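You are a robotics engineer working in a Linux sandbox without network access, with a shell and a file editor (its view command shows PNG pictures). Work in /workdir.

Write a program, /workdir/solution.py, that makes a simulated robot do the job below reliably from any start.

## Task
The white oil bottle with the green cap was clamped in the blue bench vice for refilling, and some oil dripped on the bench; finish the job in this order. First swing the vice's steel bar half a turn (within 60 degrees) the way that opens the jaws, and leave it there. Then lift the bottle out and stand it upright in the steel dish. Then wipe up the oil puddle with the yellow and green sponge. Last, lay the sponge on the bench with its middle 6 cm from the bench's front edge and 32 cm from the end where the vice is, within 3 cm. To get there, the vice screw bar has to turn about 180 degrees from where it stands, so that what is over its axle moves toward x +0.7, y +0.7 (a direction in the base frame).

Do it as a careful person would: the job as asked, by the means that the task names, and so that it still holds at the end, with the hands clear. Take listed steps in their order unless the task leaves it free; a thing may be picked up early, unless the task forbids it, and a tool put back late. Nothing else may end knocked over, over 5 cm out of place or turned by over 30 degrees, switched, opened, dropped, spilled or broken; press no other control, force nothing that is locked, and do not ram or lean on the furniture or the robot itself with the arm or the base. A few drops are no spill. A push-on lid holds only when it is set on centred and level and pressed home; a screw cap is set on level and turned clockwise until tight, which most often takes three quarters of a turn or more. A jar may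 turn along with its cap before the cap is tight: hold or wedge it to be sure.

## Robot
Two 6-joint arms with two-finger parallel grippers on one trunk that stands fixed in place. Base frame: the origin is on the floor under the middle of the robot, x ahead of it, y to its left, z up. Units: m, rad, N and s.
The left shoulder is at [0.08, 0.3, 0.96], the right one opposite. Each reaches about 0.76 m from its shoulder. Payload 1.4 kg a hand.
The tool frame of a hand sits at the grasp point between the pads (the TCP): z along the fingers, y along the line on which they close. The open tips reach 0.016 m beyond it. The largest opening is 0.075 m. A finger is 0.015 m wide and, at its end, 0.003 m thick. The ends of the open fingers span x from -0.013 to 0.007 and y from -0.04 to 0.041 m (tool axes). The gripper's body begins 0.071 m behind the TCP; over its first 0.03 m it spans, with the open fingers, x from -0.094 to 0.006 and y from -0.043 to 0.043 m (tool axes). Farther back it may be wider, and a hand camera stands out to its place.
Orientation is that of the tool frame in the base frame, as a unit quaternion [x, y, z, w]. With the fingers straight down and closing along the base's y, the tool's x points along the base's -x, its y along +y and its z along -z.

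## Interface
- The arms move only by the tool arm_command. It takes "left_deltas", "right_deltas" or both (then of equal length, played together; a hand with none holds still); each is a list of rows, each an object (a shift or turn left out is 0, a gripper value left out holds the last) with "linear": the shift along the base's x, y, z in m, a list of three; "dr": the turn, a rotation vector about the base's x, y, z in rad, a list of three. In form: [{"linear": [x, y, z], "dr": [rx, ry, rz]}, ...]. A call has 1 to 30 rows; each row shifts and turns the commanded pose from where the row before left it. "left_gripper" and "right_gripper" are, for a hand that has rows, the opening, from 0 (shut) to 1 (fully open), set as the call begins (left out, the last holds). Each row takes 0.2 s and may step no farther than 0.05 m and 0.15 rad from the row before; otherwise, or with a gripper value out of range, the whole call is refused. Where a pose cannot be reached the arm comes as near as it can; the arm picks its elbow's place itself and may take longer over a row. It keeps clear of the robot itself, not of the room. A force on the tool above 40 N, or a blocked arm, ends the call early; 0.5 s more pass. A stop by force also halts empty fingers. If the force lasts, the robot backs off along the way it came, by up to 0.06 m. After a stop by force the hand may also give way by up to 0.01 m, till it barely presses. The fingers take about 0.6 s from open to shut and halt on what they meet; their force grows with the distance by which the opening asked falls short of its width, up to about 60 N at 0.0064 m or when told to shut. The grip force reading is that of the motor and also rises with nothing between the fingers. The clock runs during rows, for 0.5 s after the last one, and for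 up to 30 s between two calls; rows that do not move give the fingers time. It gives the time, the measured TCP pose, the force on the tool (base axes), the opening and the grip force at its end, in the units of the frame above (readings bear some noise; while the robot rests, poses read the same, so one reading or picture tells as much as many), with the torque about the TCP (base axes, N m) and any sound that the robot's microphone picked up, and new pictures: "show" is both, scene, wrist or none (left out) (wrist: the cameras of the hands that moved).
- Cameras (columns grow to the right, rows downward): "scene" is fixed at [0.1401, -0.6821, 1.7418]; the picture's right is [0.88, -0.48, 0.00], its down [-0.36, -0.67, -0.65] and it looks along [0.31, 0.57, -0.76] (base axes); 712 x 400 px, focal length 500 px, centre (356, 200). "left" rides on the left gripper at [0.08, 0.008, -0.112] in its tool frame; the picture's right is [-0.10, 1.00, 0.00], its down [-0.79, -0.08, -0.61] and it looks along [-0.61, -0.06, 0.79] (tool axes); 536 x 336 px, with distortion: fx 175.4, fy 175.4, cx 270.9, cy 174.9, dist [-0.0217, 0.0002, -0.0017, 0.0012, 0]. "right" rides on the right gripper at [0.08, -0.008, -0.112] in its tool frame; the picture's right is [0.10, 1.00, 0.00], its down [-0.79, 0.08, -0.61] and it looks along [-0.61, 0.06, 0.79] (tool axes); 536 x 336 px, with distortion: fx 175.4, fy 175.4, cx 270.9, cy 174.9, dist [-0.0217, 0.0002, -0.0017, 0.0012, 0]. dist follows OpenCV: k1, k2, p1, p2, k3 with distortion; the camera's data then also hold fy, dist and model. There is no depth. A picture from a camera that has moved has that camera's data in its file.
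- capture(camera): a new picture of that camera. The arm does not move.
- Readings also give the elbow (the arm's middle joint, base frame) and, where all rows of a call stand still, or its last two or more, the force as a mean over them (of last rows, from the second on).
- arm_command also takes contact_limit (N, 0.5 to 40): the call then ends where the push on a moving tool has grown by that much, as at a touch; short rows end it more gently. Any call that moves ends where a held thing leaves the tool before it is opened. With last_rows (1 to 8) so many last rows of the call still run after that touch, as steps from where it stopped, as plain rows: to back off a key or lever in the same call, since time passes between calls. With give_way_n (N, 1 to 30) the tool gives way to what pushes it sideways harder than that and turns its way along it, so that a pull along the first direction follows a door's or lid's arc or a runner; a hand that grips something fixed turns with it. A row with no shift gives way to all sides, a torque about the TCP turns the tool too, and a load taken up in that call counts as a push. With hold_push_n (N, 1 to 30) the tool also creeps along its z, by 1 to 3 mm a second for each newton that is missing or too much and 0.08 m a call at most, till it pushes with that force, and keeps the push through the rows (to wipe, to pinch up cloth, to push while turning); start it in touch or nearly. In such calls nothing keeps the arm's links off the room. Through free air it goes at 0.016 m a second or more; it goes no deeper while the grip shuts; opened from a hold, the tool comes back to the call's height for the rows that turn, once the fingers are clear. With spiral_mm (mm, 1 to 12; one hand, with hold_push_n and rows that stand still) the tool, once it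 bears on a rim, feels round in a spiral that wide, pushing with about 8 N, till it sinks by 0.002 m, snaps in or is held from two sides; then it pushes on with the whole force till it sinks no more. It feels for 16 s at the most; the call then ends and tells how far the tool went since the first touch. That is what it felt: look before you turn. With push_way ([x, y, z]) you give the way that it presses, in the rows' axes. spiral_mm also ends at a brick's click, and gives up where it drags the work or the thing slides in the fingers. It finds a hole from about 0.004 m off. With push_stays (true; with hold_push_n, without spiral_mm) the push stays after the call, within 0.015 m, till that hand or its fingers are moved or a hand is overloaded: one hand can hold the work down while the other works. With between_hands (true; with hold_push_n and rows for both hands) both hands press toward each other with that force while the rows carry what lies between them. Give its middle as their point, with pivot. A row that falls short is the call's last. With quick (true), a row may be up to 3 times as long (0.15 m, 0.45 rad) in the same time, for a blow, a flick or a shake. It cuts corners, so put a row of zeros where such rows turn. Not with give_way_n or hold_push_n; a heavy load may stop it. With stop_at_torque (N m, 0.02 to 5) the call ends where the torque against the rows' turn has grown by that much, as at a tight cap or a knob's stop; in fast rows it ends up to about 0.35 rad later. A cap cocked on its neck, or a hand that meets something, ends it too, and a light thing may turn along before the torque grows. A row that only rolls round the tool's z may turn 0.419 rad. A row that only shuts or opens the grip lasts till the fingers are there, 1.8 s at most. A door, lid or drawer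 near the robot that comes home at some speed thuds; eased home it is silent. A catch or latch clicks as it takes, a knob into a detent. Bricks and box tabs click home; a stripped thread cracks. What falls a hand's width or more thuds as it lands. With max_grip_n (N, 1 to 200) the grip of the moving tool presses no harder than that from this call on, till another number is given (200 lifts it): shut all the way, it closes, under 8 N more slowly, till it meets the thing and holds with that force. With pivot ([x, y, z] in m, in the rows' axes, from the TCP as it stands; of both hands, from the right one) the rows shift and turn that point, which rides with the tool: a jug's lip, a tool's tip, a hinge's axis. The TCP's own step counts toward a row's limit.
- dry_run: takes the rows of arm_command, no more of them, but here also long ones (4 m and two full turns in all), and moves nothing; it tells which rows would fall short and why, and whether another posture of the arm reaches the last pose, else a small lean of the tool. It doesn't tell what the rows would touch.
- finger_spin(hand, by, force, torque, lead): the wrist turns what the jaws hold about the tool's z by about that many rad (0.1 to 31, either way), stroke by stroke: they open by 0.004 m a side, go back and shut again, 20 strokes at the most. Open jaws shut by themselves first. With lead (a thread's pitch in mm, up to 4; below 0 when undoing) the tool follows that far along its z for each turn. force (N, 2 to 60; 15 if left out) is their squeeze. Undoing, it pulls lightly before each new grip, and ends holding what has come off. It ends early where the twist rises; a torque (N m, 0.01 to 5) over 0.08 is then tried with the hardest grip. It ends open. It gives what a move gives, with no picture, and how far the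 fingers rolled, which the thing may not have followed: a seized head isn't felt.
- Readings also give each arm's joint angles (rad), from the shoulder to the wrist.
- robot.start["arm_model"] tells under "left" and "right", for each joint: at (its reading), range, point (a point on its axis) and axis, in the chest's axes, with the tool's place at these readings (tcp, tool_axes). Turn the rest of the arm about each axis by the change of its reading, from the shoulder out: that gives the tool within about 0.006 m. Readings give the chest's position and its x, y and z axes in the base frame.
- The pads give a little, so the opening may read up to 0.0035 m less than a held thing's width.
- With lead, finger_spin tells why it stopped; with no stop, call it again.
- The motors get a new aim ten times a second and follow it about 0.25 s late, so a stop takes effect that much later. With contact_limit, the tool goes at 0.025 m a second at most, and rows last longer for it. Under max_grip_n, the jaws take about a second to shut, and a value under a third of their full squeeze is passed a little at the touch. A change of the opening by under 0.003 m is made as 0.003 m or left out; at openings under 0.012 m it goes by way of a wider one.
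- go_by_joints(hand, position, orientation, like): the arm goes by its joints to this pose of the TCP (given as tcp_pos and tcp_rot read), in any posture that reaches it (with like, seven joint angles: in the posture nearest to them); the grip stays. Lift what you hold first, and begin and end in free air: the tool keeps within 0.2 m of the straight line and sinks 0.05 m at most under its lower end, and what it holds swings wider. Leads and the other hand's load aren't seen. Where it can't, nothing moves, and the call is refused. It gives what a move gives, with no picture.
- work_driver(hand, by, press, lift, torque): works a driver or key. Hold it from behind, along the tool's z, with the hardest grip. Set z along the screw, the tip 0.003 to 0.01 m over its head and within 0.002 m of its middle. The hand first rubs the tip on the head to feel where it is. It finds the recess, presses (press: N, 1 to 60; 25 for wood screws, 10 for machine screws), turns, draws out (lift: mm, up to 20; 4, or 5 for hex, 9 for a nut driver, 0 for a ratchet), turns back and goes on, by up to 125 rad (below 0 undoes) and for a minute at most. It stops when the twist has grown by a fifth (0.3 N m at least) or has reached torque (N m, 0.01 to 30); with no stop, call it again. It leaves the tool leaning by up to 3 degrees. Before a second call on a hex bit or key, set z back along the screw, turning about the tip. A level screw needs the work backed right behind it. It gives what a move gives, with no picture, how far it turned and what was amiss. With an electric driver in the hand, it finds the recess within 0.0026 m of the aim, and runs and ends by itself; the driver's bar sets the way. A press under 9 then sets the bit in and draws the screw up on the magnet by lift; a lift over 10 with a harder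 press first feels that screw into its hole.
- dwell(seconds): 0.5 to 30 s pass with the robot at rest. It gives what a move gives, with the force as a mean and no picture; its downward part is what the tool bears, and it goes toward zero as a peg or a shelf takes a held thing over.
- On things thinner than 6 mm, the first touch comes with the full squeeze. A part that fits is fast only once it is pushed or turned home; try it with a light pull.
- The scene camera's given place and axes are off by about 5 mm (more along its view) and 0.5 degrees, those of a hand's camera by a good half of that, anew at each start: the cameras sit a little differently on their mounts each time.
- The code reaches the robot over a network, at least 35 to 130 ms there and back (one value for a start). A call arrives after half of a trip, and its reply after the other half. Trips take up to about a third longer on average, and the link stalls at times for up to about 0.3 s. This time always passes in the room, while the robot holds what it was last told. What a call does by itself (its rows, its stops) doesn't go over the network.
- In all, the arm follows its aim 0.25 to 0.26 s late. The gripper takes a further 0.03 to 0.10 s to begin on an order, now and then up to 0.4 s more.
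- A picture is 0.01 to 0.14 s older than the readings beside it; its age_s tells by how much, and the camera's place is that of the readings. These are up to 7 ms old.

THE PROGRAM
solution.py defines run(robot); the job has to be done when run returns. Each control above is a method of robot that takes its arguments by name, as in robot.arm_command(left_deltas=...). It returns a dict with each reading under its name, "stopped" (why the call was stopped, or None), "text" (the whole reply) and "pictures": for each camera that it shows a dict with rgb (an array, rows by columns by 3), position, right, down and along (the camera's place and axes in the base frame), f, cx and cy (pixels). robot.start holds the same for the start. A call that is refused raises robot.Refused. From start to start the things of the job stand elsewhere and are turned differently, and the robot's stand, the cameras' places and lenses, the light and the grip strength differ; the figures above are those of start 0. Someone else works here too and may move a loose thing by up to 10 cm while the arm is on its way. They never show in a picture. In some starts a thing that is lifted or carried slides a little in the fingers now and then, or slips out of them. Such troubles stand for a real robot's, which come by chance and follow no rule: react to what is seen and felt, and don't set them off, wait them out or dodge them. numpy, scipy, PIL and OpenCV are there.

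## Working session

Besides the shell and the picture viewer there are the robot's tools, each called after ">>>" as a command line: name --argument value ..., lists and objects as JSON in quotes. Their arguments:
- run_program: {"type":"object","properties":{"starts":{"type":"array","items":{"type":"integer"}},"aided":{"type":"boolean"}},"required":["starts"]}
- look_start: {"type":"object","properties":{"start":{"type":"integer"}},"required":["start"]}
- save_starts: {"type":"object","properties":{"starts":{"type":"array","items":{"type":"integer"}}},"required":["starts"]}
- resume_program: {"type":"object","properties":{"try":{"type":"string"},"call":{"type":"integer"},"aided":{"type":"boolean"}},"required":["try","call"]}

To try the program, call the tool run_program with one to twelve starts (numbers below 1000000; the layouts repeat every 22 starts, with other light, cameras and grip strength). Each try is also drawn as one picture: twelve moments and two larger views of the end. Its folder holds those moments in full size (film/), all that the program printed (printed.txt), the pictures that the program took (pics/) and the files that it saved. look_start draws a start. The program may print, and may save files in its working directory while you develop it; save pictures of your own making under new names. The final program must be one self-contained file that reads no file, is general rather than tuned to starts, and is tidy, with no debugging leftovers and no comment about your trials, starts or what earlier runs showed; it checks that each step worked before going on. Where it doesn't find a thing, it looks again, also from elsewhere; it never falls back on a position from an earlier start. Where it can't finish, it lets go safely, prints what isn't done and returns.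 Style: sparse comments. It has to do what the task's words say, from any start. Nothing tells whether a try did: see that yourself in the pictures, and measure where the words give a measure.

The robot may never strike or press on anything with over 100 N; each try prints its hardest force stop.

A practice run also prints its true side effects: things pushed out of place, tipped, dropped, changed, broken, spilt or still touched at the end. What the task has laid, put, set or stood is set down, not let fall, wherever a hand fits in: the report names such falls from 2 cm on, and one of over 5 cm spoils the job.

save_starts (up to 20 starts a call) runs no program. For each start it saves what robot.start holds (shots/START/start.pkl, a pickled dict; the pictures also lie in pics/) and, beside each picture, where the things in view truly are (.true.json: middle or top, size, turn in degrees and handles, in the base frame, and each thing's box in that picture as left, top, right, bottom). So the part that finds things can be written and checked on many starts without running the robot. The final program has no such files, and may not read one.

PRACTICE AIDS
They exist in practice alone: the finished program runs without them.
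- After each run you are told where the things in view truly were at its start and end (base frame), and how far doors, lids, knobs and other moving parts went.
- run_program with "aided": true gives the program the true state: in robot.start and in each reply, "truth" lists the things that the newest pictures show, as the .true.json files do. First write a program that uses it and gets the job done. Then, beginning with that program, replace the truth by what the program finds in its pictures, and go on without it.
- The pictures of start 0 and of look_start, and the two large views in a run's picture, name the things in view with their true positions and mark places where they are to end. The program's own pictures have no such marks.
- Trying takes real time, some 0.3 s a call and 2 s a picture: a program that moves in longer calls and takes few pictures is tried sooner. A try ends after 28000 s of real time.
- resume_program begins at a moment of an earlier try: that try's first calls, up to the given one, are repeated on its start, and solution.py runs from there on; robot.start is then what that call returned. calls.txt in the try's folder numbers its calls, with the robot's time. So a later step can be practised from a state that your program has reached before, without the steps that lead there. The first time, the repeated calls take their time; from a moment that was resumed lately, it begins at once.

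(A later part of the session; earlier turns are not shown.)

View /workdir/tmp/v.png

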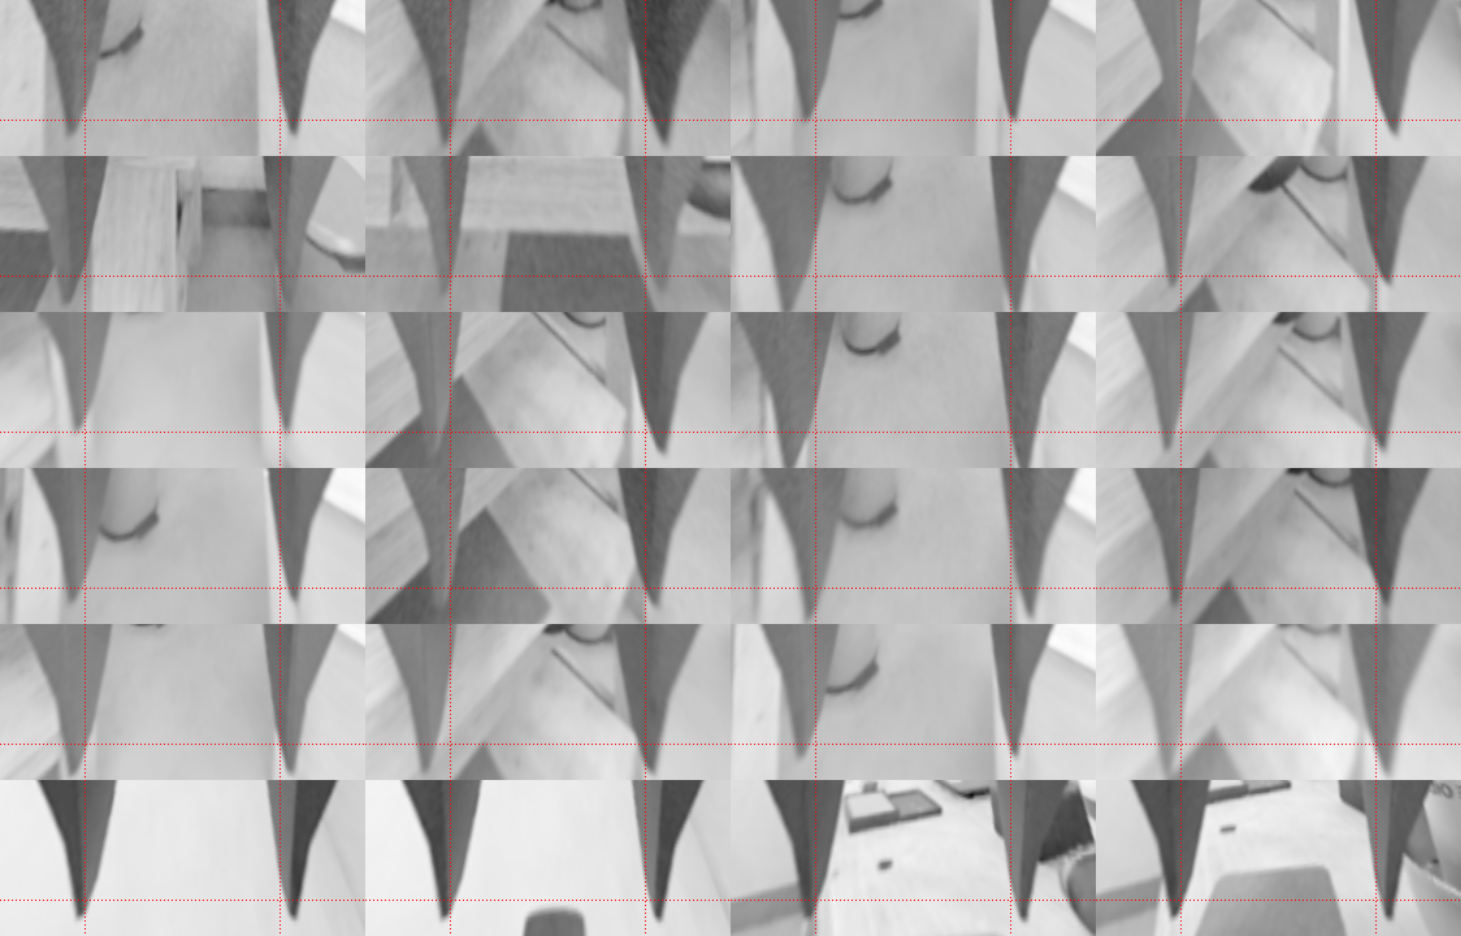

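```bash
cd /workdir && cat dev/build.sh && wc -l dev/*.py && cat dev/p1_head.py dev/p2_vision.py
```

```text
cd /workdir
if [ "$1" = final ]; then cat dev/p1_head.py dev/p2_vision.py dev/p3_arm.py dev/p4_job.py | grep -v '#DEV' > solution.py
else cat dev/p1_head.py dev/p2_vision.py dev/p3_arm.py dev/p4_job.py dev/p9_dev.py > solution.py; fi
python3 -c "import ast;ast.parse(open('solution.py').read())"
   50 dev/base0.py
   21 dev/e1.py
   36 dev/e2.py
   29 dev/e3.py
   85 dev/p1_head.py
  425 dev/p2_vision.py
  233 dev/p3_arm.py
  581 dev/p4_job.py
   52 dev/p9_dev.py
   40 dev/v_core.py
 1552 total
"""Open the vice, stand the oil bottle in the dish, wipe up the oil and lay the sponge down."""

import copy
import itertools

import cv2
import numpy as np
from scipy.spatial.transform import Rotation

UP = np.array([0.0, 0.0, 1.0])
BENCH_Z = 0.88

# The bench frame starts on the bench top under the middle of the vice's fixed jaw.
# Its x runs along the front edge away from the vice's end, its y into the bench.
HUB = np.array([0.0, -0.121, 0.046])
BAR_REACH = 0.075
JAW_TOP = 0.125
CLAMPED_CAP = np.array([0.0, -0.024, 0.181])
CAP_HEIGHT = 0.119
BOTTLE_RADIUS = 0.023
DISH_RADIUS, DISH_RIM, DISH_FLOOR = 0.074, 0.042, 0.014
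SPONGE = np.array([0.09, 0.06, 0.032])
GOAL_FROM_END, GOAL_FROM_FRONT = 0.32, 0.06
SPONGE_GRASP = 0.025


class Failed(Exception):
    """A step could not be done."""


class Slipped(Exception):
    """What a hand held has left it."""


def turn(vector):
    return Rotation.from_rotvec(vector).as_matrix()


def turn_between(start, end):
    return Rotation.from_matrix(end @ start.T).as_rotvec()


def level(heading):
    return np.array([np.cos(heading), np.sin(heading), 0.0])


def heading_of(vector):
    return np.arctan2(vector[1], vector[0])


def flat_distance(a, b):
    return np.linalg.norm((a - b)[..., :2], axis=-1)


def wrap(angle, period=2 * np.pi):
    return (angle + period / 2) % period - period / 2


def ramp(value, low, high):
    return np.clip((value - low) / (high - low), 0, 1).astype(np.float32)


def attitude(heading, pitch):
    """Tool axes with the fingers pointing `pitch` below `heading` and closing level."""
    z = level(heading) * np.cos(pitch) - UP * np.sin(pitch)
    y = level(heading + np.pi / 2)
    return np.column_stack([np.cross(y, z), y, z])


class Frame:
    """An upright frame: a place and a heading."""

    def __init__(self, origin, yaw=0.0):
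        self.origin, self.yaw = np.array(origin, float), yaw
        self.axes = turn(UP * yaw)

    def world(self, points):
        return self.origin + np.asarray(points) @ self.axes.T

    def local(self, points):
        return (np.asarray(points) - self.origin) @ self.axes

    def shifted(self, shift):
        return Frame(self.origin + shift, self.yaw)


# ---------------------------------------------------------------- shapes

BLUE, GREEN, YELLOW = "blue", "green", "yellow"


def prism(half_width, profile):
    return np.array([(x, y, z) for y, z in profile for x in (-half_width, half_width)])


def block(half_width, y0, y1, z0, z1):
    return prism(half_width, itertools.product((y0, y1), (z0, z1)))


def slab(half_x, half_y, corner, z0, z1):
    outline = [(half_x - corner, half_y), (half_x, half_y - corner)]
    return np.array([(i * x, j * y, z) for x, y in outline
                     for i in (-1, 1) for j in (-1, 1) for z in (z0, z1)])


def drum(*rings):
    """A round convex body from its (radius, height) rings."""
    around = np.linspace(0, 2 * np.pi, 16, endpoint=False)
    return np.array([(r * np.cos(a), r * np.sin(a), z) for r, z in rings for a in around])


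# A shape is a list of convex parts, each with its colour.
BOTTLE = [
    (drum((BOTTLE_RADIUS, -CAP_HEIGHT), (BOTTLE_RADIUS, -0.055)), None),
    (drum((BOTTLE_RADIUS, -0.055), (BOTTLE_RADIUS, -0.044)), GREEN),
    (drum((BOTTLE_RADIUS, -0.044), (BOTTLE_RADIUS, -0.036), (0.01, -0.014)), None),
    (drum((0.012, -0.014), (0.012, -0.012)), GREEN),
    (drum((0.01, -0.012), (0.01, -0.008)), None),
    (drum((0.012, -0.008), (0.012, 0.008)), GREEN),
]
VICE = [
    (slab(0.08, 0.06, 0.011, 0, 0.015) + (0, 0.057, 0), BLUE),
    (block(0.036, 0.011, 0.112, 0.015, 0.067), BLUE),
    (prism(0.036, [(0.01, 0.067), (0.053, 0.067), (0.031, JAW_TOP), (0.01, JAW_TOP)]), BLUE),
    (block(0.068, 0.01, 0.022, 0.1, JAW_TOP), BLUE),
    (block(0.068, 0, 0.01, 0.1, JAW_TOP), None),
    (block(0.02, -0.059, 0.011, 0.026, 0.062), None),
    (block(0.068, -0.059, -0.048, 0.1, JAW_TOP), None),
    (block(0.068, -0.072, -0.059, 0.1, JAW_TOP), BLUE),
    (prism(0.034, [(-0.059, 0.031), (-0.102, 0.031), (-0.102, 0.07), (-0.079, JAW_TOP),
                   (-0.059, JAW_TOP)]), BLUE),
    (drum((0.012, -0.011), (0.012, 0.019))[:, [0, 2, 1]] + HUB, None),
]
BAR = drum((0.004, -BAR_REACH), (0.004, BAR_REACH))
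SPONGE_SHAPE = [
    (slab(SPONGE[0] / 2, SPONGE[1] / 2, 0.003, 0, 0.025), YELLOW),
    (slab(SPONGE[0] / 2, SPONGE[1] / 2, 0.003, 0.025, SPONGE[2]), GREEN),
]
DISH = drum((0.066, 0), (DISH_RADIUS + 0.003, DISH_RIM))
FINGER = np.array([(0.007, 0, 0.016), (0.007, 0.003, 0.016), (-0.008, 0, 0.016),
                   (-0.008, 0.003, 0.016), (0.006, 0, -0.065), (0.006, 0.02, -0.065),
                   (-0.01, 0.042, -0.06), (-0.05, 0.04, -0.06), (-0.06, 0, -0.06)])
PALM = np.array(list(itertools.product((-0.094, 0.006), (-0.046, 0.046), (-0.064, -0.13))))


def placed(shape, frame):
    return [(frame.world(points), colour) for points, colour in shape]


def bottle_parts(cap, eye):
    """The standing bottle from back to front as seen from `eye`."""
    parts = placed(BOTTLE, Frame(cap))
    return sorted(parts, key=lambda part: -abs(part[0][:, 2].mean() - eye[2]))


def vice_parts(bench, eye, bar_angle=None):
    """The vice with the bottle in it, from back to front as seen from `eye`."""
    side = bench.local(eye)[1]
    parts = VICE[1:] + [(points + CLAMPED_CAP, None) for points, _ in BOTTLE]
    if bar_angle is not None:
        parts.append((BAR @ turn((0, np.pi / 2 - bar_angle, 0)).T + HUB, None))
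    parts.sort(key=lambda part: -abs(part[0][:, 1].mean() - side))
    return placed(VICE[:1] + parts, bench)


# ---------------------------------------------------------------- seeing

class View:
    """A picture with its camera, its white-balanced colours and what of it is in the clear."""

    def __init__(self, picture):
        self.position = np.array(picture["position"], float)
        self.axes = np.array([picture[key] for key in ("right", "down", "along")], float)
        self.focal = np.array([picture["f"], picture.get("fy", picture["f"])])
        self.centre = np.array([picture["cx"], picture["cy"]])
        self.dist = np.array(picture.get("dist", np.zeros(5)), float)
        log = np.log(cv2.GaussianBlur(picture["rgb"].astype(np.float32), (0, 0), 0.6) + 8)
        red, blue = log[..., 0] - log[..., 1], log[..., 2] - log[..., 1]
        warmth = cv2.blur(red - blue, (5, 5))
        grey = np.abs(warmth - np.percentile(warmth[warmth > -0.35], 22)) < 0.04
        self.red, self.blue = red - np.median(red[grey]), blue - np.median(blue[grey])
        self.light = log.mean(axis=2)
        self.clear = np.ones_like(self.light)
        self.size = np.array(self.light.shape[::-1])
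        self.colours = {
            BLUE: ramp(self.blue - self.red, 0.14, 0.42) * ramp(self.blue, 0.02, 0.12),
            GREEN: ramp(-self.red, 0.06, 0.24) * ramp(-self.blue, 0.0, 0.1),
            YELLOW: ramp(-self.red - self.blue, 0.25, 0.5) * ramp(self.red, -0.14, -0.04),
        }

    def project(self, points):
        local = (np.asarray(points) - self.position) @ self.axes.T
        depth = np.maximum(local[..., 2], 0.01)
        x, y = local[..., 0] / depth, local[..., 1] / depth
        k1, k2, p1, p2, k3 = self.dist
        rr = np.minimum(x * x + y * y, 6.0)
        gain = 1 + rr * (k1 + rr * (k2 + rr * k3))
        bent = np.stack([x * gain + 2 * p1 * x * y + p2 * (rr + 2 * x * x),
                         y * gain + 2 * p2 * x * y + p1 * (rr + 2 * y * y)], axis=-1)
        return np.clip(bent * self.focal + self.centre, -3000, 3000)

    def on_plane(self, pixel, z):
        """Where the pixel's ray meets the height z, or None."""
        flat = np.array([[(np.asarray(pixel) - self.centre) / self.focal]])
        ray = np.append(cv2.undistortPoints(flat, np.eye(3), self.dist)[0, 0], 1) @ self.axes
        length = (z - self.position[2]) / ray[2]
        return self.position + length * ray if length > 0 else None

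    def sample(self, image, points):
        pixels = self.project(points).astype(np.float32)
        rows = pixels.reshape(-1, pixels.shape[-2], 2)
        return cv2.remap(image, rows, None, cv2.INTER_LINEAR).reshape(pixels.shape[:-1])

    def scale_at(self, point):
        """Pixels to a metre."""
        return self.focal[0] / max((point - self.position) @ self.axes[2], 0.05)

    def shifted(self, shift):
        view = copy.copy(self)
        view.position = self.position + shift
        return view

    def without(self, bodies, margin=3):
        """This view with the outlines of these convex bodies blanked out."""
        view = copy.copy(self)
        view.clear = self.clear.copy()
        for points in bodies:
            if ((points - self.position) @ self.axes[2]).max() > 0.02:
                hull = cv2.convexHull(np.round(self.project(points)).astype(np.int32))
                cv2.fillConvexPoly(view.clear, hull, 0)
                cv2.polylines(view.clear, [hull], True, 0, 2 * margin)
        return view

    def blobs(self, colour, least_area):
        """The middle pixels of the patches of this colour, largest first."""
        mask = (self.colours[colour] * self.clear > 0.5).astype(np.uint8)
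        count, _, stats, middles = cv2.connectedComponentsWithStats(mask)
        order = sorted(range(1, count), key=lambda i: -stats[i, cv2.CC_STAT_AREA])
        return [middles[i] for i in order if stats[i, cv2.CC_STAT_AREA] >= least_area]


class Fit:
    """The small shift, and turn about a pivot, that lay a shape over its colours in a view."""

    def __init__(self, view, parts, pivot, shift_spread, turn_spread, capture=0.012):
        self.view, self.parts, self.pivot = view, parts, pivot
        self.names = sorted({colour for _, colour in parts if colour})
        self.spread = np.r_[shift_spread, turn_spread].astype(float)
        self.motion, self.overlap, self.seen = np.zeros(6), 0.0, 0.0
        middle = np.vstack([points for points, _ in parts]).mean(axis=0)
        self.scale = view.scale_at(middle)
        blur = max(capture * self.scale / 2, 1.0)
        while self._set_window(3 * blur + 3):
            self._descend(blur)
            if blur <= 1.0:
                self._grade()
                break
            blur = max(blur / 2, 1.0)
        self.shift, self.turn = self.motion[:3], self.motion[3:]

    def apparent(self, points, motion=None):
        motion = self.motion if motion is None else motion
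        return self.pivot + (points + motion[:3] - self.pivot) @ turn(motion[3:]).T

    def _set_window(self, margin):
        coloured = np.vstack([points for points, colour in self.parts if colour])
        pixels = self.view.project(self.apparent(coloured))
        self.low = np.maximum(pixels.min(axis=0) - margin, 0).astype(int)
        self.high = np.minimum(pixels.max(axis=0) + margin, self.view.size).astype(int)
        window = np.s_[self.low[1]:self.high[1], self.low[0]:self.high[0]]
        self.clear = self.view.clear[window]
        self.target = np.array([self.view.colours[name][window] for name in self.names])
        return (self.high - self.low).min() > 4

    def _draw(self, motion, fine=3):
        width, height = self.high - self.low
        canvas = np.zeros((len(self.names), height * fine, width * fine), np.uint8)
        for points, colour in self.parts:
            pixels = (self.view.project(self.apparent(points, motion)) - self.low + 0.5) * fine - 0.5
            hull = cv2.convexHull(np.round(pixels * 16).astype(np.int32))
            for layer, name in zip(canvas, self.names):
                cv2.fillConvexPoly(layer, hull, 255 * (name == colour), shift=4)
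        return np.array([cv2.resize(layer, (width, height), interpolation=cv2.INTER_AREA)
                         for layer in canvas]) / np.float32(255)

    def _residual(self, motion, blur):
        stride = int(blur)
        error = (self._draw(motion) - self.target) * self.clear
        return np.concatenate([cv2.GaussianBlur(layer, (0, 0), blur)[::stride, ::stride].ravel()
                               for layer in error])

    def _descend(self, blur, noise=0.6):
        free = np.flatnonzero(self.spread)
        steps = np.repeat([1.0, 10.0], 3) * max(0.8, blur / 3) / self.scale
        prior = np.diag((noise / self.spread[free]) ** 2)
        for _ in range(6):
            residual = self._residual(self.motion, blur)
            slopes = np.array([(self._residual(self.motion + steps * (np.arange(6) == i), blur)
                                - residual) / steps[i] for i in free])
            weighted = slopes / (1 + (residual / 0.6) ** 2)
            change = -np.linalg.solve(weighted @ slopes.T + prior,
                                      weighted @ residual + prior @ self.motion[free])
            self.motion[free] += change
            if np.abs(change / steps[free]).max() < 0.1:
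                break

    def _grade(self):
        drawn = self._draw(self.motion)
        near = cv2.dilate(drawn.max(axis=0), np.ones((7, 7), np.uint8)) * self.clear
        union = (np.maximum(drawn, self.target) * near).sum()
        self.overlap = (np.minimum(drawn, self.target) * near).sum() / max(union, 20)
        self.seen = (drawn * self.clear).sum() / max(drawn.sum(), 1)


def fit_upright(view, parts, frame):
    """Slide and swivel a standing shape into place; gives its frame and the overlap."""
    fit = Fit(view, parts, frame.origin, (0.03, 0.03, 0), (0, 0, 0.3))
    return Frame(fit.apparent(frame.origin), frame.yaw + fit.turn[2]), fit.overlap


def within_reach(point):
    return point is not None and point[0] > 0 and np.hypot(point[0], abs(point[1]) - 0.3) < 0.95


def find_vice(view):
    """The bench frame, from the blue vice with the bottle in it."""
    blue = np.array([(x, y, z) for x in (-0.025, 0.025) for y, z in
                     ((0.1, 0.067), (0.065, 0.067), (0.025, 0.12), (-0.07, 0.12), (-0.088, 0.085))]
                    + [(x, y, z) for x in (-0.058, 0.058) for y, z in
                       ((0.05, 0.015), (0.016, JAW_TOP), (-0.066, JAW_TOP))])
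    probes = np.vstack([blue, CLAMPED_CAP, CLAMPED_CAP - 0.03 * UP])
    blur = {name: cv2.GaussianBlur(view.colours[name], (0, 0), 1.5) for name in (BLUE, GREEN)}
    grid = np.array([(x, y, 0) for x, y in itertools.product(np.arange(-0.13, 0.131, 0.01), repeat=2)])
    best, best_overlap = None, 0.6
    for pixel in view.blobs(BLUE, 60)[:8]:
        spot = view.on_plane(pixel, BENCH_Z + 0.07)
        if not within_reach(spot):
            continue
        origins, guesses = grid + (spot[0], spot[1], BENCH_Z), []
        for yaw in np.radians(np.arange(-180, 180, 10)):
            points = origins[:, None] + probes @ turn(UP * yaw).T
            hits, green = view.sample(blur[BLUE], points), view.sample(blur[GREEN], points)
            score = hits[:, :-2].mean(axis=1) - 0.3 * hits[:, -2:].mean(axis=1) + 0.3 * green[:, -2]
            guesses.append((score.max(), Frame(origins[score.argmax()], yaw)))
        for score, guess in sorted(guesses, key=lambda item: -item[0])[:3]:
            if score > 0.45:
                frame, overlap = fit_upright(view, vice_parts(guess, view.position), guess)
                cap = frame.world([CLAMPED_CAP])
                capped = view.sample(np.maximum(blur[GREEN], 1 - view.clear), cap)[0] > 0.25
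                if overlap > best_overlap and (capped or overlap > 0.8):
                    best, best_overlap = frame, overlap
    return best


def find_front_edge(view, bench):
    """The bench frame set square to the front edge, and that edge's y in it."""
    ys = np.arange(-0.03, 0.0301, 0.001)
    best, best_step = None, 0.015
    for swing in np.radians(np.arange(-3, 3.01, 0.25)):
        frame = Frame(bench.origin, bench.yaw + swing)
        grid = bench_grid(frame, 0, 0.001, x=(0.1, 0.7), y=(ys[0], ys[-1] + 1e-4))[:, ::5]
        known = view.sample(view.clear, grid).min(axis=0) > 0.9
        if known.sum() < 20:
            continue
        step = sum(np.abs(np.median(np.gradient(view.sample(image, grid)[:, known], axis=0), axis=1))
                   for image in (view.light, view.red - view.blue)) * np.exp(-(ys / 0.014) ** 2)
        if step.max() > best_step:
            best, best_step = (frame, ys[step.argmax()]), step.max()
    return best


def find_bench_end(view, bench, fit):
    """The x at which the wood of the bench's front face ends beside the vice."""
    xs = np.arange(0, -0.5, -0.002)
    points = fit.apparent(bench.world([[(x, 0, z) for x in xs] for z in (-0.012, -0.02, -0.028)]))
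    wood = np.median(view.sample(view.red - view.blue, points), axis=0) > 0.17
    known = view.sample(view.clear, points).min(axis=0) > 0.9
    for i in range(12, len(xs) - 8):
        if known[i - 8:i + 8].all() and wood[i - 8:i].all() and not wood[i:i + 8].any():
            return xs[i] + 0.001
    return None


def find_bar(view, bench, fit):
    """The bar's angle from the bench's x towards up, modulo half a turn: a grey strip through the hub."""
    angles = np.radians(np.arange(0, 180, 1.5))
    radii = np.linspace(0.024, BAR_REACH - 0.009, 12)
    along = np.column_stack([np.cos(angles), 0 * angles, np.sin(angles)])[:, None, None]
    across = np.column_stack([-np.sin(angles), 0 * angles, np.cos(angles)])[:, None, None]
    offsets = np.arange(-0.017, 0.0171, 0.001)
    strip = HUB + along * np.r_[radii, -radii][:, None, None] + across * offsets[:, None]

    def read(image, shift=0.0):
        points = bench.world(strip + shift).reshape(-1, 3)
        return view.sample(image, fit.apparent(points).reshape(strip.shape))

    def slope(direction):
        return sum(np.abs(read(image, 0.001 * direction) - read(image, -0.001 * direction))
                   for image in (view.light, view.red - view.blue))

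    edge = ramp(slope(across) - slope(along), 0.03, 0.25)
    warmth, clear = read(view.red - view.blue), read(view.clear) > 0.9
    steel = ramp(warmth, -0.4, -0.2) * ramp(warmth, 0.4, 0.25)
    scores = []
    for k in range(5, len(offsets) - 5):
        sides = np.sqrt(edge[..., k - 5:k - 1].max(axis=2) * edge[..., k + 2:k + 6].max(axis=2))
        known = clear[..., k - 5:k + 6].all(axis=2)
        score = (sides * steel[..., k] * known).sum(axis=1) / np.maximum(known.sum(axis=1), 14)
        scores.append((score + np.roll(score, 1) + np.roll(score, -1)) / 3 - (offsets[k] / 0.04) ** 2)
    score = np.max(scores, axis=0)
    find_bar.score = score  #DEV
    return angles[score.argmax()] if score.max() > 0.5 else None


def bench_grid(bench, z, step, x=(-0.1, 0.9), y=(-0.06, 0.42)):
    across, deep = np.meshgrid(np.arange(*x, step), np.arange(*y, step))
    return bench.world(np.dstack([across, deep, np.full_like(across, z)]))


def find_dish(view, bench, step=0.003):
    """The place under the dish's middle: a colourless disc with warm wood all round."""
    grid = bench_grid(bench, DISH_RIM, step)
    known = view.sample(view.clear, grid) * ramp(view.sample(view.light, grid), 3.0, 3.5)
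    warmth = view.sample(view.red - view.blue, grid)
    steel = (ramp(-warmth, -0.26, -0.16) * ramp(warmth, -0.25, -0.1)
             * ramp(view.sample(view.red + view.blue, grid), -0.25, -0.15))
    wood = ramp(warmth, 0.16, 0.26)
    reach = int(0.095 / step)
    radius = np.hypot(*np.mgrid[-reach:reach + 1, -reach:reach + 1]) * step

    def share(image, inner, outer):
        ring = ((radius >= inner) & (radius < outer)).astype(np.float32)
        total = cv2.filter2D(known, -1, ring, borderType=cv2.BORDER_CONSTANT)
        hits = cv2.filter2D(image * known, -1, ring, borderType=cv2.BORDER_CONSTANT)
        return hits / np.maximum(total, 0.45 * ring.sum())

    score = (share(steel, 0, DISH_RADIUS) * share(steel, 0.058, DISH_RADIUS)
             * share(wood, DISH_RADIUS + 0.002, 0.092))
    if score.max() < 0.35:
        return None
    return grid[np.unravel_index(score.argmax(), score.shape)] - DISH_RIM * UP


def find_sponge(view, bench):
    """The frame of the sponge's underside, x along its length."""
    best, best_overlap = None, 0.6
    for pixel in view.blobs(GREEN, 60)[:5]:
        spot = view.on_plane(pixel, bench.origin[2] + SPONGE[2])
        if not within_reach(spot) or bench.local(spot)[1] < -0.04:
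            continue
        for yaw in np.radians([0, 45, 90, 135]):
            guess = Frame(spot - SPONGE[2] * UP, yaw)
            frame, overlap = fit_upright(view, placed(SPONGE_SHAPE, guess), guess)
            if overlap > best_overlap:
                best, best_overlap = frame, overlap
    return best


def in_jaws(bench, cap):
    x, y, _ = bench.local(cap) - CLAMPED_CAP
    return abs(x) < 0.04 and abs(y) < 0.025


def find_bottle(view, bench, dish):
    """The cap of the bottle where it stands in the jaws, in the dish or on the bench."""
    def cap_height(cap):
        if in_jaws(bench, cap):
            return CLAMPED_CAP[2]
        return CAP_HEIGHT + (DISH_FLOOR if flat_distance(cap, dish) < DISH_RADIUS else 0)

    best, best_overlap = None, 0.4
    for pixel in view.blobs(GREEN, 20)[:8]:
        for height in (CLAMPED_CAP[2], DISH_FLOOR + CAP_HEIGHT, CAP_HEIGHT):
            cap = view.on_plane(pixel, BENCH_Z + height)
            if within_reach(cap) and np.isclose(cap_height(cap), height):
                frame, overlap = fit_upright(view, bottle_parts(cap, view.position), Frame(cap))
                if overlap > best_overlap:
                    best, best_overlap = frame.origin, overlap
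                break
    note('find_bottle', best, best_overlap)  #DEV
    return best


def find_oil(view, grid, cell):
    """Which of the bench's points are yellower than its wood, and which are in sight at all."""
    strong = sum(view.colours.values())
    clear = view.clear * (cv2.dilate(strong, np.ones((7, 7), np.uint8)) < 0.6)
    known = view.sample(clear.astype(np.float32), grid) > 0.9
    red, blue, light = (view.sample(image, grid) for image in (view.red, view.blue, view.light))
    warm = known & (red - blue > 0.2)
    if warm.sum() < 200:
        return np.zeros_like(known), np.zeros_like(known)
    warm &= light > np.median(light[warm]) - 0.6
    tint = (np.median((red + blue)[warm]) - red - blue) * warm
    find_oil.tint = tint  #DEV
    oil = (cv2.GaussianBlur(tint, (0, 0), 1.0) > 0.075) & warm
    count, labels, stats, _ = cv2.connectedComponentsWithStats(oil.astype(np.uint8))
    patches = [i for i in range(1, count) if stats[i, cv2.CC_STAT_AREA] * cell ** 2 > 8e-5]
    return np.isin(labels, patches), known


def widened(mask, cells):
    kernel = cv2.getStructuringElement(cv2.MORPH_ELLIPSE, (2 * cells + 1, 2 * cells + 1))
    return cv2.dilate(mask.astype(np.uint8), kernel) > 0


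def largest_patch(mask, cells):
    """The part of the mask that holds most of it, bridging gaps of twice that many cells."""
    _, labels = cv2.connectedComponents(widened(mask, cells).astype(np.uint8))
    return mask & (labels == np.bincount(labels[mask], minlength=1).argmax())
```

```bash
cd /workdir && cat dev/p3_arm.py dev/p9_dev.py
```

```text
# ---------------------------------------------------------------- moving

SHOULDER_OUT, UPPER_ARM, FOREARM, FOREARM_KINK = 0.02, 0.264, 0.2522, 0.24
WRIST, TOOL_LENGTH, TOOL_OFFSET = 0.0739, 0.1664, 0.044
CAMERA = np.array([0.08, 0.0, -0.112])
BALL = np.array([p / np.linalg.norm(p) for p in itertools.product((-1, 0, 1), repeat=3) if any(p)])


def leaning(heading, tilt):
    return level(heading) * np.sin(tilt) + UP * np.cos(tilt)


class Arm:
    """One arm. Its joints give, so what matters is steered by the measured pose."""

    def __init__(self, robot, name):
        self.robot, self.name = robot, name
        model = robot.start["arm_model"][name]
        chest = np.array(robot.start["chest position"])
        self.base = chest + (*model["point"][0][:2], model["point"][1][2])
        self.limits = np.array(model["range"])[[1, 3, 4, 6], 1]
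        self.load = []
        self._read(robot.start)
        self.aim = self.position, self.axes

    def _read(self, reply):
        self.position = np.array(reply[self.name + "_tcp_pos"])
        self.axes = Rotation.from_quat(reply[self.name + "_tcp_rot"]).as_matrix()
        self.gap = reply[self.name + "_finger_gap"]
        self.reply = reply  #DEV

    def heading_to(self, point):
        return heading_of(point - self.base)

    def pitch(self):
        return -np.arcsin(self.axes[2, 2])

    def joints(self, position, axes):
        """Joint angles for a pose, and whether it can be reached with something to spare."""
        wrist = position - TOOL_LENGTH * axes[:, 2] - TOOL_OFFSET * axes[:, 0] - self.base
        swing = heading_of(wrist)
        side = level(swing + np.pi / 2)
        yaw = np.arcsin(np.clip(axes[:, 2] @ side, -1, 1))
        tilt = np.arctan2(axes[:, 2] @ level(swing), axes[2, 2]) % (2 * np.pi)
        unrolled = side * np.cos(yaw) - leaning(swing, tilt) * np.sin(yaw)
        roll = np.arctan2(np.cross(unrolled, axes[:, 1]) @ axes[:, 2], unrolled @ axes[:, 1])
        out = np.hypot(wrist[0], wrist[1]) - SHOULDER_OUT - WRIST * np.sin(tilt)
        rise = wrist[2] - WRIST * np.cos(tilt)
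        span = np.hypot(out, rise)
        bend = np.arccos(np.clip((span ** 2 - UPPER_ARM ** 2 - FOREARM ** 2)
                                 / (2 * UPPER_ARM * FOREARM), -1, 1))
        shoulder = np.arctan2(out, rise) - np.arctan2(FOREARM * np.sin(bend),
                                                      UPPER_ARM + FOREARM * np.cos(bend))
        pitch = tilt - shoulder - bend - FOREARM_KINK
        spare = self.limits - np.abs([shoulder, bend + FOREARM_KINK, pitch, roll])
        fine = (spare.min() > 0.08 and abs(yaw) < 1.35 and abs(swing) < 2.3
                and span < UPPER_ARM + FOREARM - 0.007)
        return np.array([swing, shoulder, bend, pitch, yaw, roll]), fine

    def reaches(self, positions, axes):
        return all(self.joints(position, axes)[1] for position in positions)

    def chain(self, joints):
        """The points from shoulder to wrist, the TCP and the tool's axes at these angles."""
        swing, shoulder, bend, pitch, yaw, roll = joints
        tilt = shoulder + bend + FOREARM_KINK + pitch
        points = self.base + np.cumsum([SHOULDER_OUT * level(swing),
                                        UPPER_ARM * leaning(swing, shoulder),
                                        FOREARM * leaning(swing, shoulder + bend),
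                                        WRIST * leaning(swing, tilt)], axis=0)
        side, ahead = level(swing + np.pi / 2), leaning(swing, tilt)
        z = ahead * np.cos(yaw) + side * np.sin(yaw)
        y = side * np.cos(yaw) - ahead * np.sin(yaw)
        y = y * np.cos(roll) + np.cross(z, y) * np.sin(roll)
        axes = np.column_stack([np.cross(y, z), y, z])
        return points, points[-1] + TOOL_LENGTH * z + TOOL_OFFSET * axes[:, 0], axes

    def balls(self):
        """Centres (tool frame) and radii of balls that cover the hand and its load."""
        half = self.gap / 2
        balls = [((x, side * (half + y), z), radius) for side in (-1, 1) for x, y, z, radius in
                 ((-0.002, 0, 0.006, 0.011), (-0.01, 0.006, -0.025, 0.018), (-0.02, 0.016, -0.055, 0.026))]
        balls += [((-0.044, 0, -0.09), 0.058), ((-0.044, 0, -0.166), 0.045),
                  (CAMERA, 0.018), ((0.03, 0, -0.125), 0.014)] + self.load
        return np.array([centre for centre, _ in balls], float), np.array([r for _, r in balls])

    def gripper_outline(self, position, axes):
        fingers = [(FINGER + (0, self.gap / 2, 0)) * (1, side, 1) for side in (-1, 1)]
        load = [centre + 1.2 * radius * BALL for centre, radius in self.load]
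        return [position + points @ axes.T for points in fingers + [PALM] + load]

    def outline(self, pose=None):
        """Convex bodies that cover the whole arm, for telling what it hides."""
        position, axes = pose or (self.position, self.axes)
        points = self.chain(self.joints(position, axes)[0])[0]
        palm, camera = position + axes @ (-0.044, 0, -0.09), position + axes @ CAMERA
        links = [(points[0], points[1], 0.055), (points[1], points[2], 0.06),
                 (points[2], points[3], 0.05), (points[3], palm, 0.045), (camera, palm, 0.018),
                 (points[3], points[3] - 0.075 * axes[:, 0], 0.04)]
        return ([np.vstack([a + r * BALL, b + r * BALL]) for a, b, r in links]
                + self.gripper_outline(position, axes))

    def follow(self, poses, pace=0.03, **options):
        """Lead the commanded pose through these poses; False if the robot stopped on the way."""
        rows = []
        for position, axes in poses:
            shift, swing = position - self.aim[0], turn_between(self.aim[1], axes)
            count = int(max(np.linalg.norm(shift) / pace, np.linalg.norm(swing) / 0.13)) + 1
            rows += [{"linear": (shift / count).tolist(), "dr": (swing / count).tolist()}] * count
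            self.aim = position, axes
        for first in range(0, len(rows), 30):
            reply = self.robot.arm_command(**{self.name + "_deltas": rows[first:first + 30]}, **options)
            self._read(reply)
            if reply["stopped"]:
                note('STOPPED', reply['stopped'])  #DEV
                self.aim = self.position, self.axes
            if self.load and (self.gap < 0.008 or "left the tool" in str(reply["stopped"])):
                note('SLIPPED', self.position, self.gap)  #DEV
                self.load, self.aim = [], (self.position, self.axes)
                raise Slipped
            if reply["stopped"]:
                return False
        trace(self)  #DEV
        return True

    def move(self, position, axes=None, pace=0.02):
        return self.follow([(position, self.aim[1] if axes is None else axes)], pace)

    def nudge(self, shift, axes=None, pace=0.012):
        """Shift the command, and turn it by what the tool lacks of `axes`."""
        swing = np.eye(3) if axes is None else axes @ self.axes.T
        return self.follow([(self.aim[0] + shift, swing @ self.aim[1])], pace)

    def lead(self):
        """How far the command is ahead of the tool; it grows with what the tool pushes on."""
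        return self.aim[0] - self.position

    def settle(self, position, axes, tolerance=0.002, pace=0.012):
        """Bring the measured pose to this one; False if something is in the way."""
        for _ in range(7):
            if not self.nudge(position - self.position, axes, pace):
                return False
            if np.linalg.norm(position - self.position) < tolerance:
                return True
            if np.linalg.norm(self.lead()) > 0.03:
                break
        return np.linalg.norm(position - self.position) < 2 * tolerance + 0.002

    def grip(self, opening, force=None):
        options = {self.name + "_gripper": opening}
        if force:
            options["max_grip_n"] = force
        self.follow([self.aim] * 3, **options)

    def release(self):
        """Ease off, open and draw back."""
        self.nudge(UP * (-self.lead()[2] - 0.005))
        self.load = []
        self.grip(1)
        self.move(self.position - 0.06 * self.axes[:, 2] + 0.02 * UP, self.axes, pace=0.012)

    def touch_down(self, height, axes, depth=0.02):
        """Lower to `height` and on until the tool stops following; gives where it came to rest."""
        spot, stalls = self.position.copy(), 0
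        self.settle(np.r_[spot[:2], height + 0.012], axes, 0.004, pace=0.008)
        while self.position[2] > height - depth and stalls < 2:
            before = self.position[2]
            self.nudge(np.r_[spot[:2] - self.position[:2], -0.005], axes, pace=0.003)
            stalled = before - self.position[2] < 0.0022 and self.lead()[2] < -0.008
            stalls = stalls + 1 if stalled else 0
        return self.position[2]

    def look(self):
        picture = self.robot.capture(camera=self.name)["pictures"][self.name]
        keep(self.name, picture, self)  #DEV
        return View(picture).without(self.gripper_outline(self.position, self.axes))


class Room:
    """What the hands must keep clear of: upright blocks with rounded outlines, in the bench frame."""

    FIXED = [((-0.16, 0, -0.3), (2.0, 0.8, 0), 0), ((-0.08, 0, 0), (0.08, 0.116, 0.07), 0),
             ((-0.07, -0.08, 0.095), (0.07, 0.035, JAW_TOP), 0),
             ((-0.036, -0.135, 0.025), (0.036, 0.055, JAW_TOP), 0),
             ((-0.08, -0.127, -0.035), (0.08, -0.115, 0.127), 0)]
    CLUTTER = [((-0.16, 0, -0.3), (2.0, 0.8, 0.06), 0)]

    def __init__(self, bench, things):
        self.bench, self.blocks = bench, list(self.FIXED)
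        for place, radius, top in things:
            x, y, _ = bench.local(place)
            self.blocks.append(((x, y, 0), (x, y, top), radius))

    def clearance(self, arm, poses, blocks=None):
        centres, radii = arm.balls()
        points = self.bench.local([position + centres @ axes.T for position, axes in poses])
        gaps = []
        for low, high, radius in blocks or self.blocks:
            outside = np.maximum(np.array(low) - points, points - np.array(high))
            flat = outside[..., :2]
            sideways = np.linalg.norm(np.maximum(flat, 0), axis=-1) + np.minimum(flat.max(axis=-1), 0)
            gaps.append((np.maximum(sideways - radius, outside[..., 2]) - radii).min(axis=1))
        return np.min(gaps, axis=0)

    def route(self, arm, position, axes):
        """Poses that lead there: a straight way out, a swing of the joints, a straight way in."""
        def detours(end, end_axes):
            inward = -level(arm.heading_to(end))
            shifts = [0 * UP] + [UP * h for h in (0.05, 0.1, 0.16)]
            shifts += [way * 0.06 + UP * h for way in (inward, -self.bench.axes[:, 1]) for h in (0.03, 0.1)]
            return [end + s for s in shifts if not s.any() or arm.reaches([end + s], end_axes)]

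        def line(start, end, line_axes):
            count = int(np.linalg.norm(end - start) / 0.025) + 1
            return [(point, line_axes) for point in np.linspace(start, end, count + 1)[1:]]

        best, best_cost = None, np.inf
        for out, into in itertools.product(detours(arm.position, arm.axes), detours(position, axes)):
            first, last = arm.joints(out, arm.axes)[0], arm.joints(into, axes)[0]
            count = int(max(np.abs(last - first).max() / 0.09, np.linalg.norm(into - out) / 0.028)) + 1
            poses = (line(arm.position, out, arm.axes)
                     + [arm.chain(q)[1:] for q in np.linspace(first, last, count + 1)[1:]]
                     + line(into, position, axes))
            steps = np.linalg.norm(np.diff([arm.position] + [p for p, _ in poses], axis=0), axis=1)
            near = np.maximum(0.04 - self.clearance(arm, poses), 0) / 0.04
            low = np.maximum(0.03 - self.clearance(arm, poses, self.CLUTTER), 0) / 0.06
            cost = (steps + 0.005) @ (1 + 60 * near ** 2 + 4 * low)
            if cost < best_cost:
                best, best_cost = poses, cost
        note('route', arm.name, len(best), 'clear', self.clearance(arm, best).min().round(3))  #DEV
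        return best


import pickle, time
np.set_printoptions(precision=4, suppress=True, linewidth=200)
_S = {'truth': {}, 'pics': [], 'log': [], 't': 0, 'n': 0}
def _fmt(a):
    if isinstance(a, (float, np.floating)): return '%.3f' % a
    if isinstance(a, np.ndarray): return str(a.round(1 if np.abs(a).max() > 2 else 3))
    return str(a)
def note(*a):
    _S['log'].append('[%d %.0f] ' % (_S['n'], _S['t']) + ' '.join(_fmt(x) for x in a))
    open('log.txt', 'w').write('\n'.join(_S['log']) + '\n')
def trace(arm):
    r = arm.reply
    note('      .', arm.name, arm.position, 'lead', (1000 * arm.lead()).round(1), 'gap %.4f' % arm.gap, 'gf', r[arm.name + '_grip_force'], 'F', r[arm.name + '_wrist_force'])
def truth(name, key):
    v = _S['truth'].get(name, {}).get(key)
    return np.array(v) if isinstance(v, list) else (v if v is not None else np.nan)
def keep(cam, pic, who):
    import sys
    tag = sys._getframe(2).f_code.co_name
    job = _S.get('job')
    arms = {a.name: (a.position, a.axes, a.gap, a.load) for a in job.arms} if job else None
    st = {k: (((v.origin, v.yaw) if isinstance(v, Frame) else v)) for k, v in vars(job).items() if k in ('bench', 'offset', 'dish', 'cap', 'sponge', 'front', 'end')} if job else None
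    _S['pics'].append((cam, '%s %d' % (tag, _S['n']), pic, {'arms': arms, 'job': st}, copy.deepcopy(_S['truth'])))
class spy:
    def __init__(s, r):
        s.r = r; s.start = r.start; s.Refused = r.Refused; s._see(r.start)
    def _see(s, rep):
        for t in rep.get('truth') or []: _S['truth'][t['name']] = t
        _S['t'] = rep.get('time', _S['t'])
        for k, v in rep.items():
            if 'sound' in k or 'heard' in k or 'micro' in k: note('SOUND', k, v)
    def __getattr__(s, k):
        f = getattr(s.r, k)
        def g(**kw):
            rep = f(**kw); _S['n'] += 1; s._see(rep)
            extra = set(rep) - _S.setdefault('keys', set()); _S['keys'] |= extra
            if extra and _S['n'] > 12: note('NEWKEYS', {e: str(rep[e])[:150] for e in extra})
            return rep
        return g
_init = Job.__init__
def _init2(self, robot):
    _init(self, robot); _S['job'] = self
Job.__init__ = _init2
def finish():
    pickle.dump(_S['pics'], open('pics.pkl', 'wb'))
_run = run
def run(robot):
    try: _run(robot)
    except Exception:
        import traceback; note('CRASH', traceback.format_exc()); finish(); raise
```

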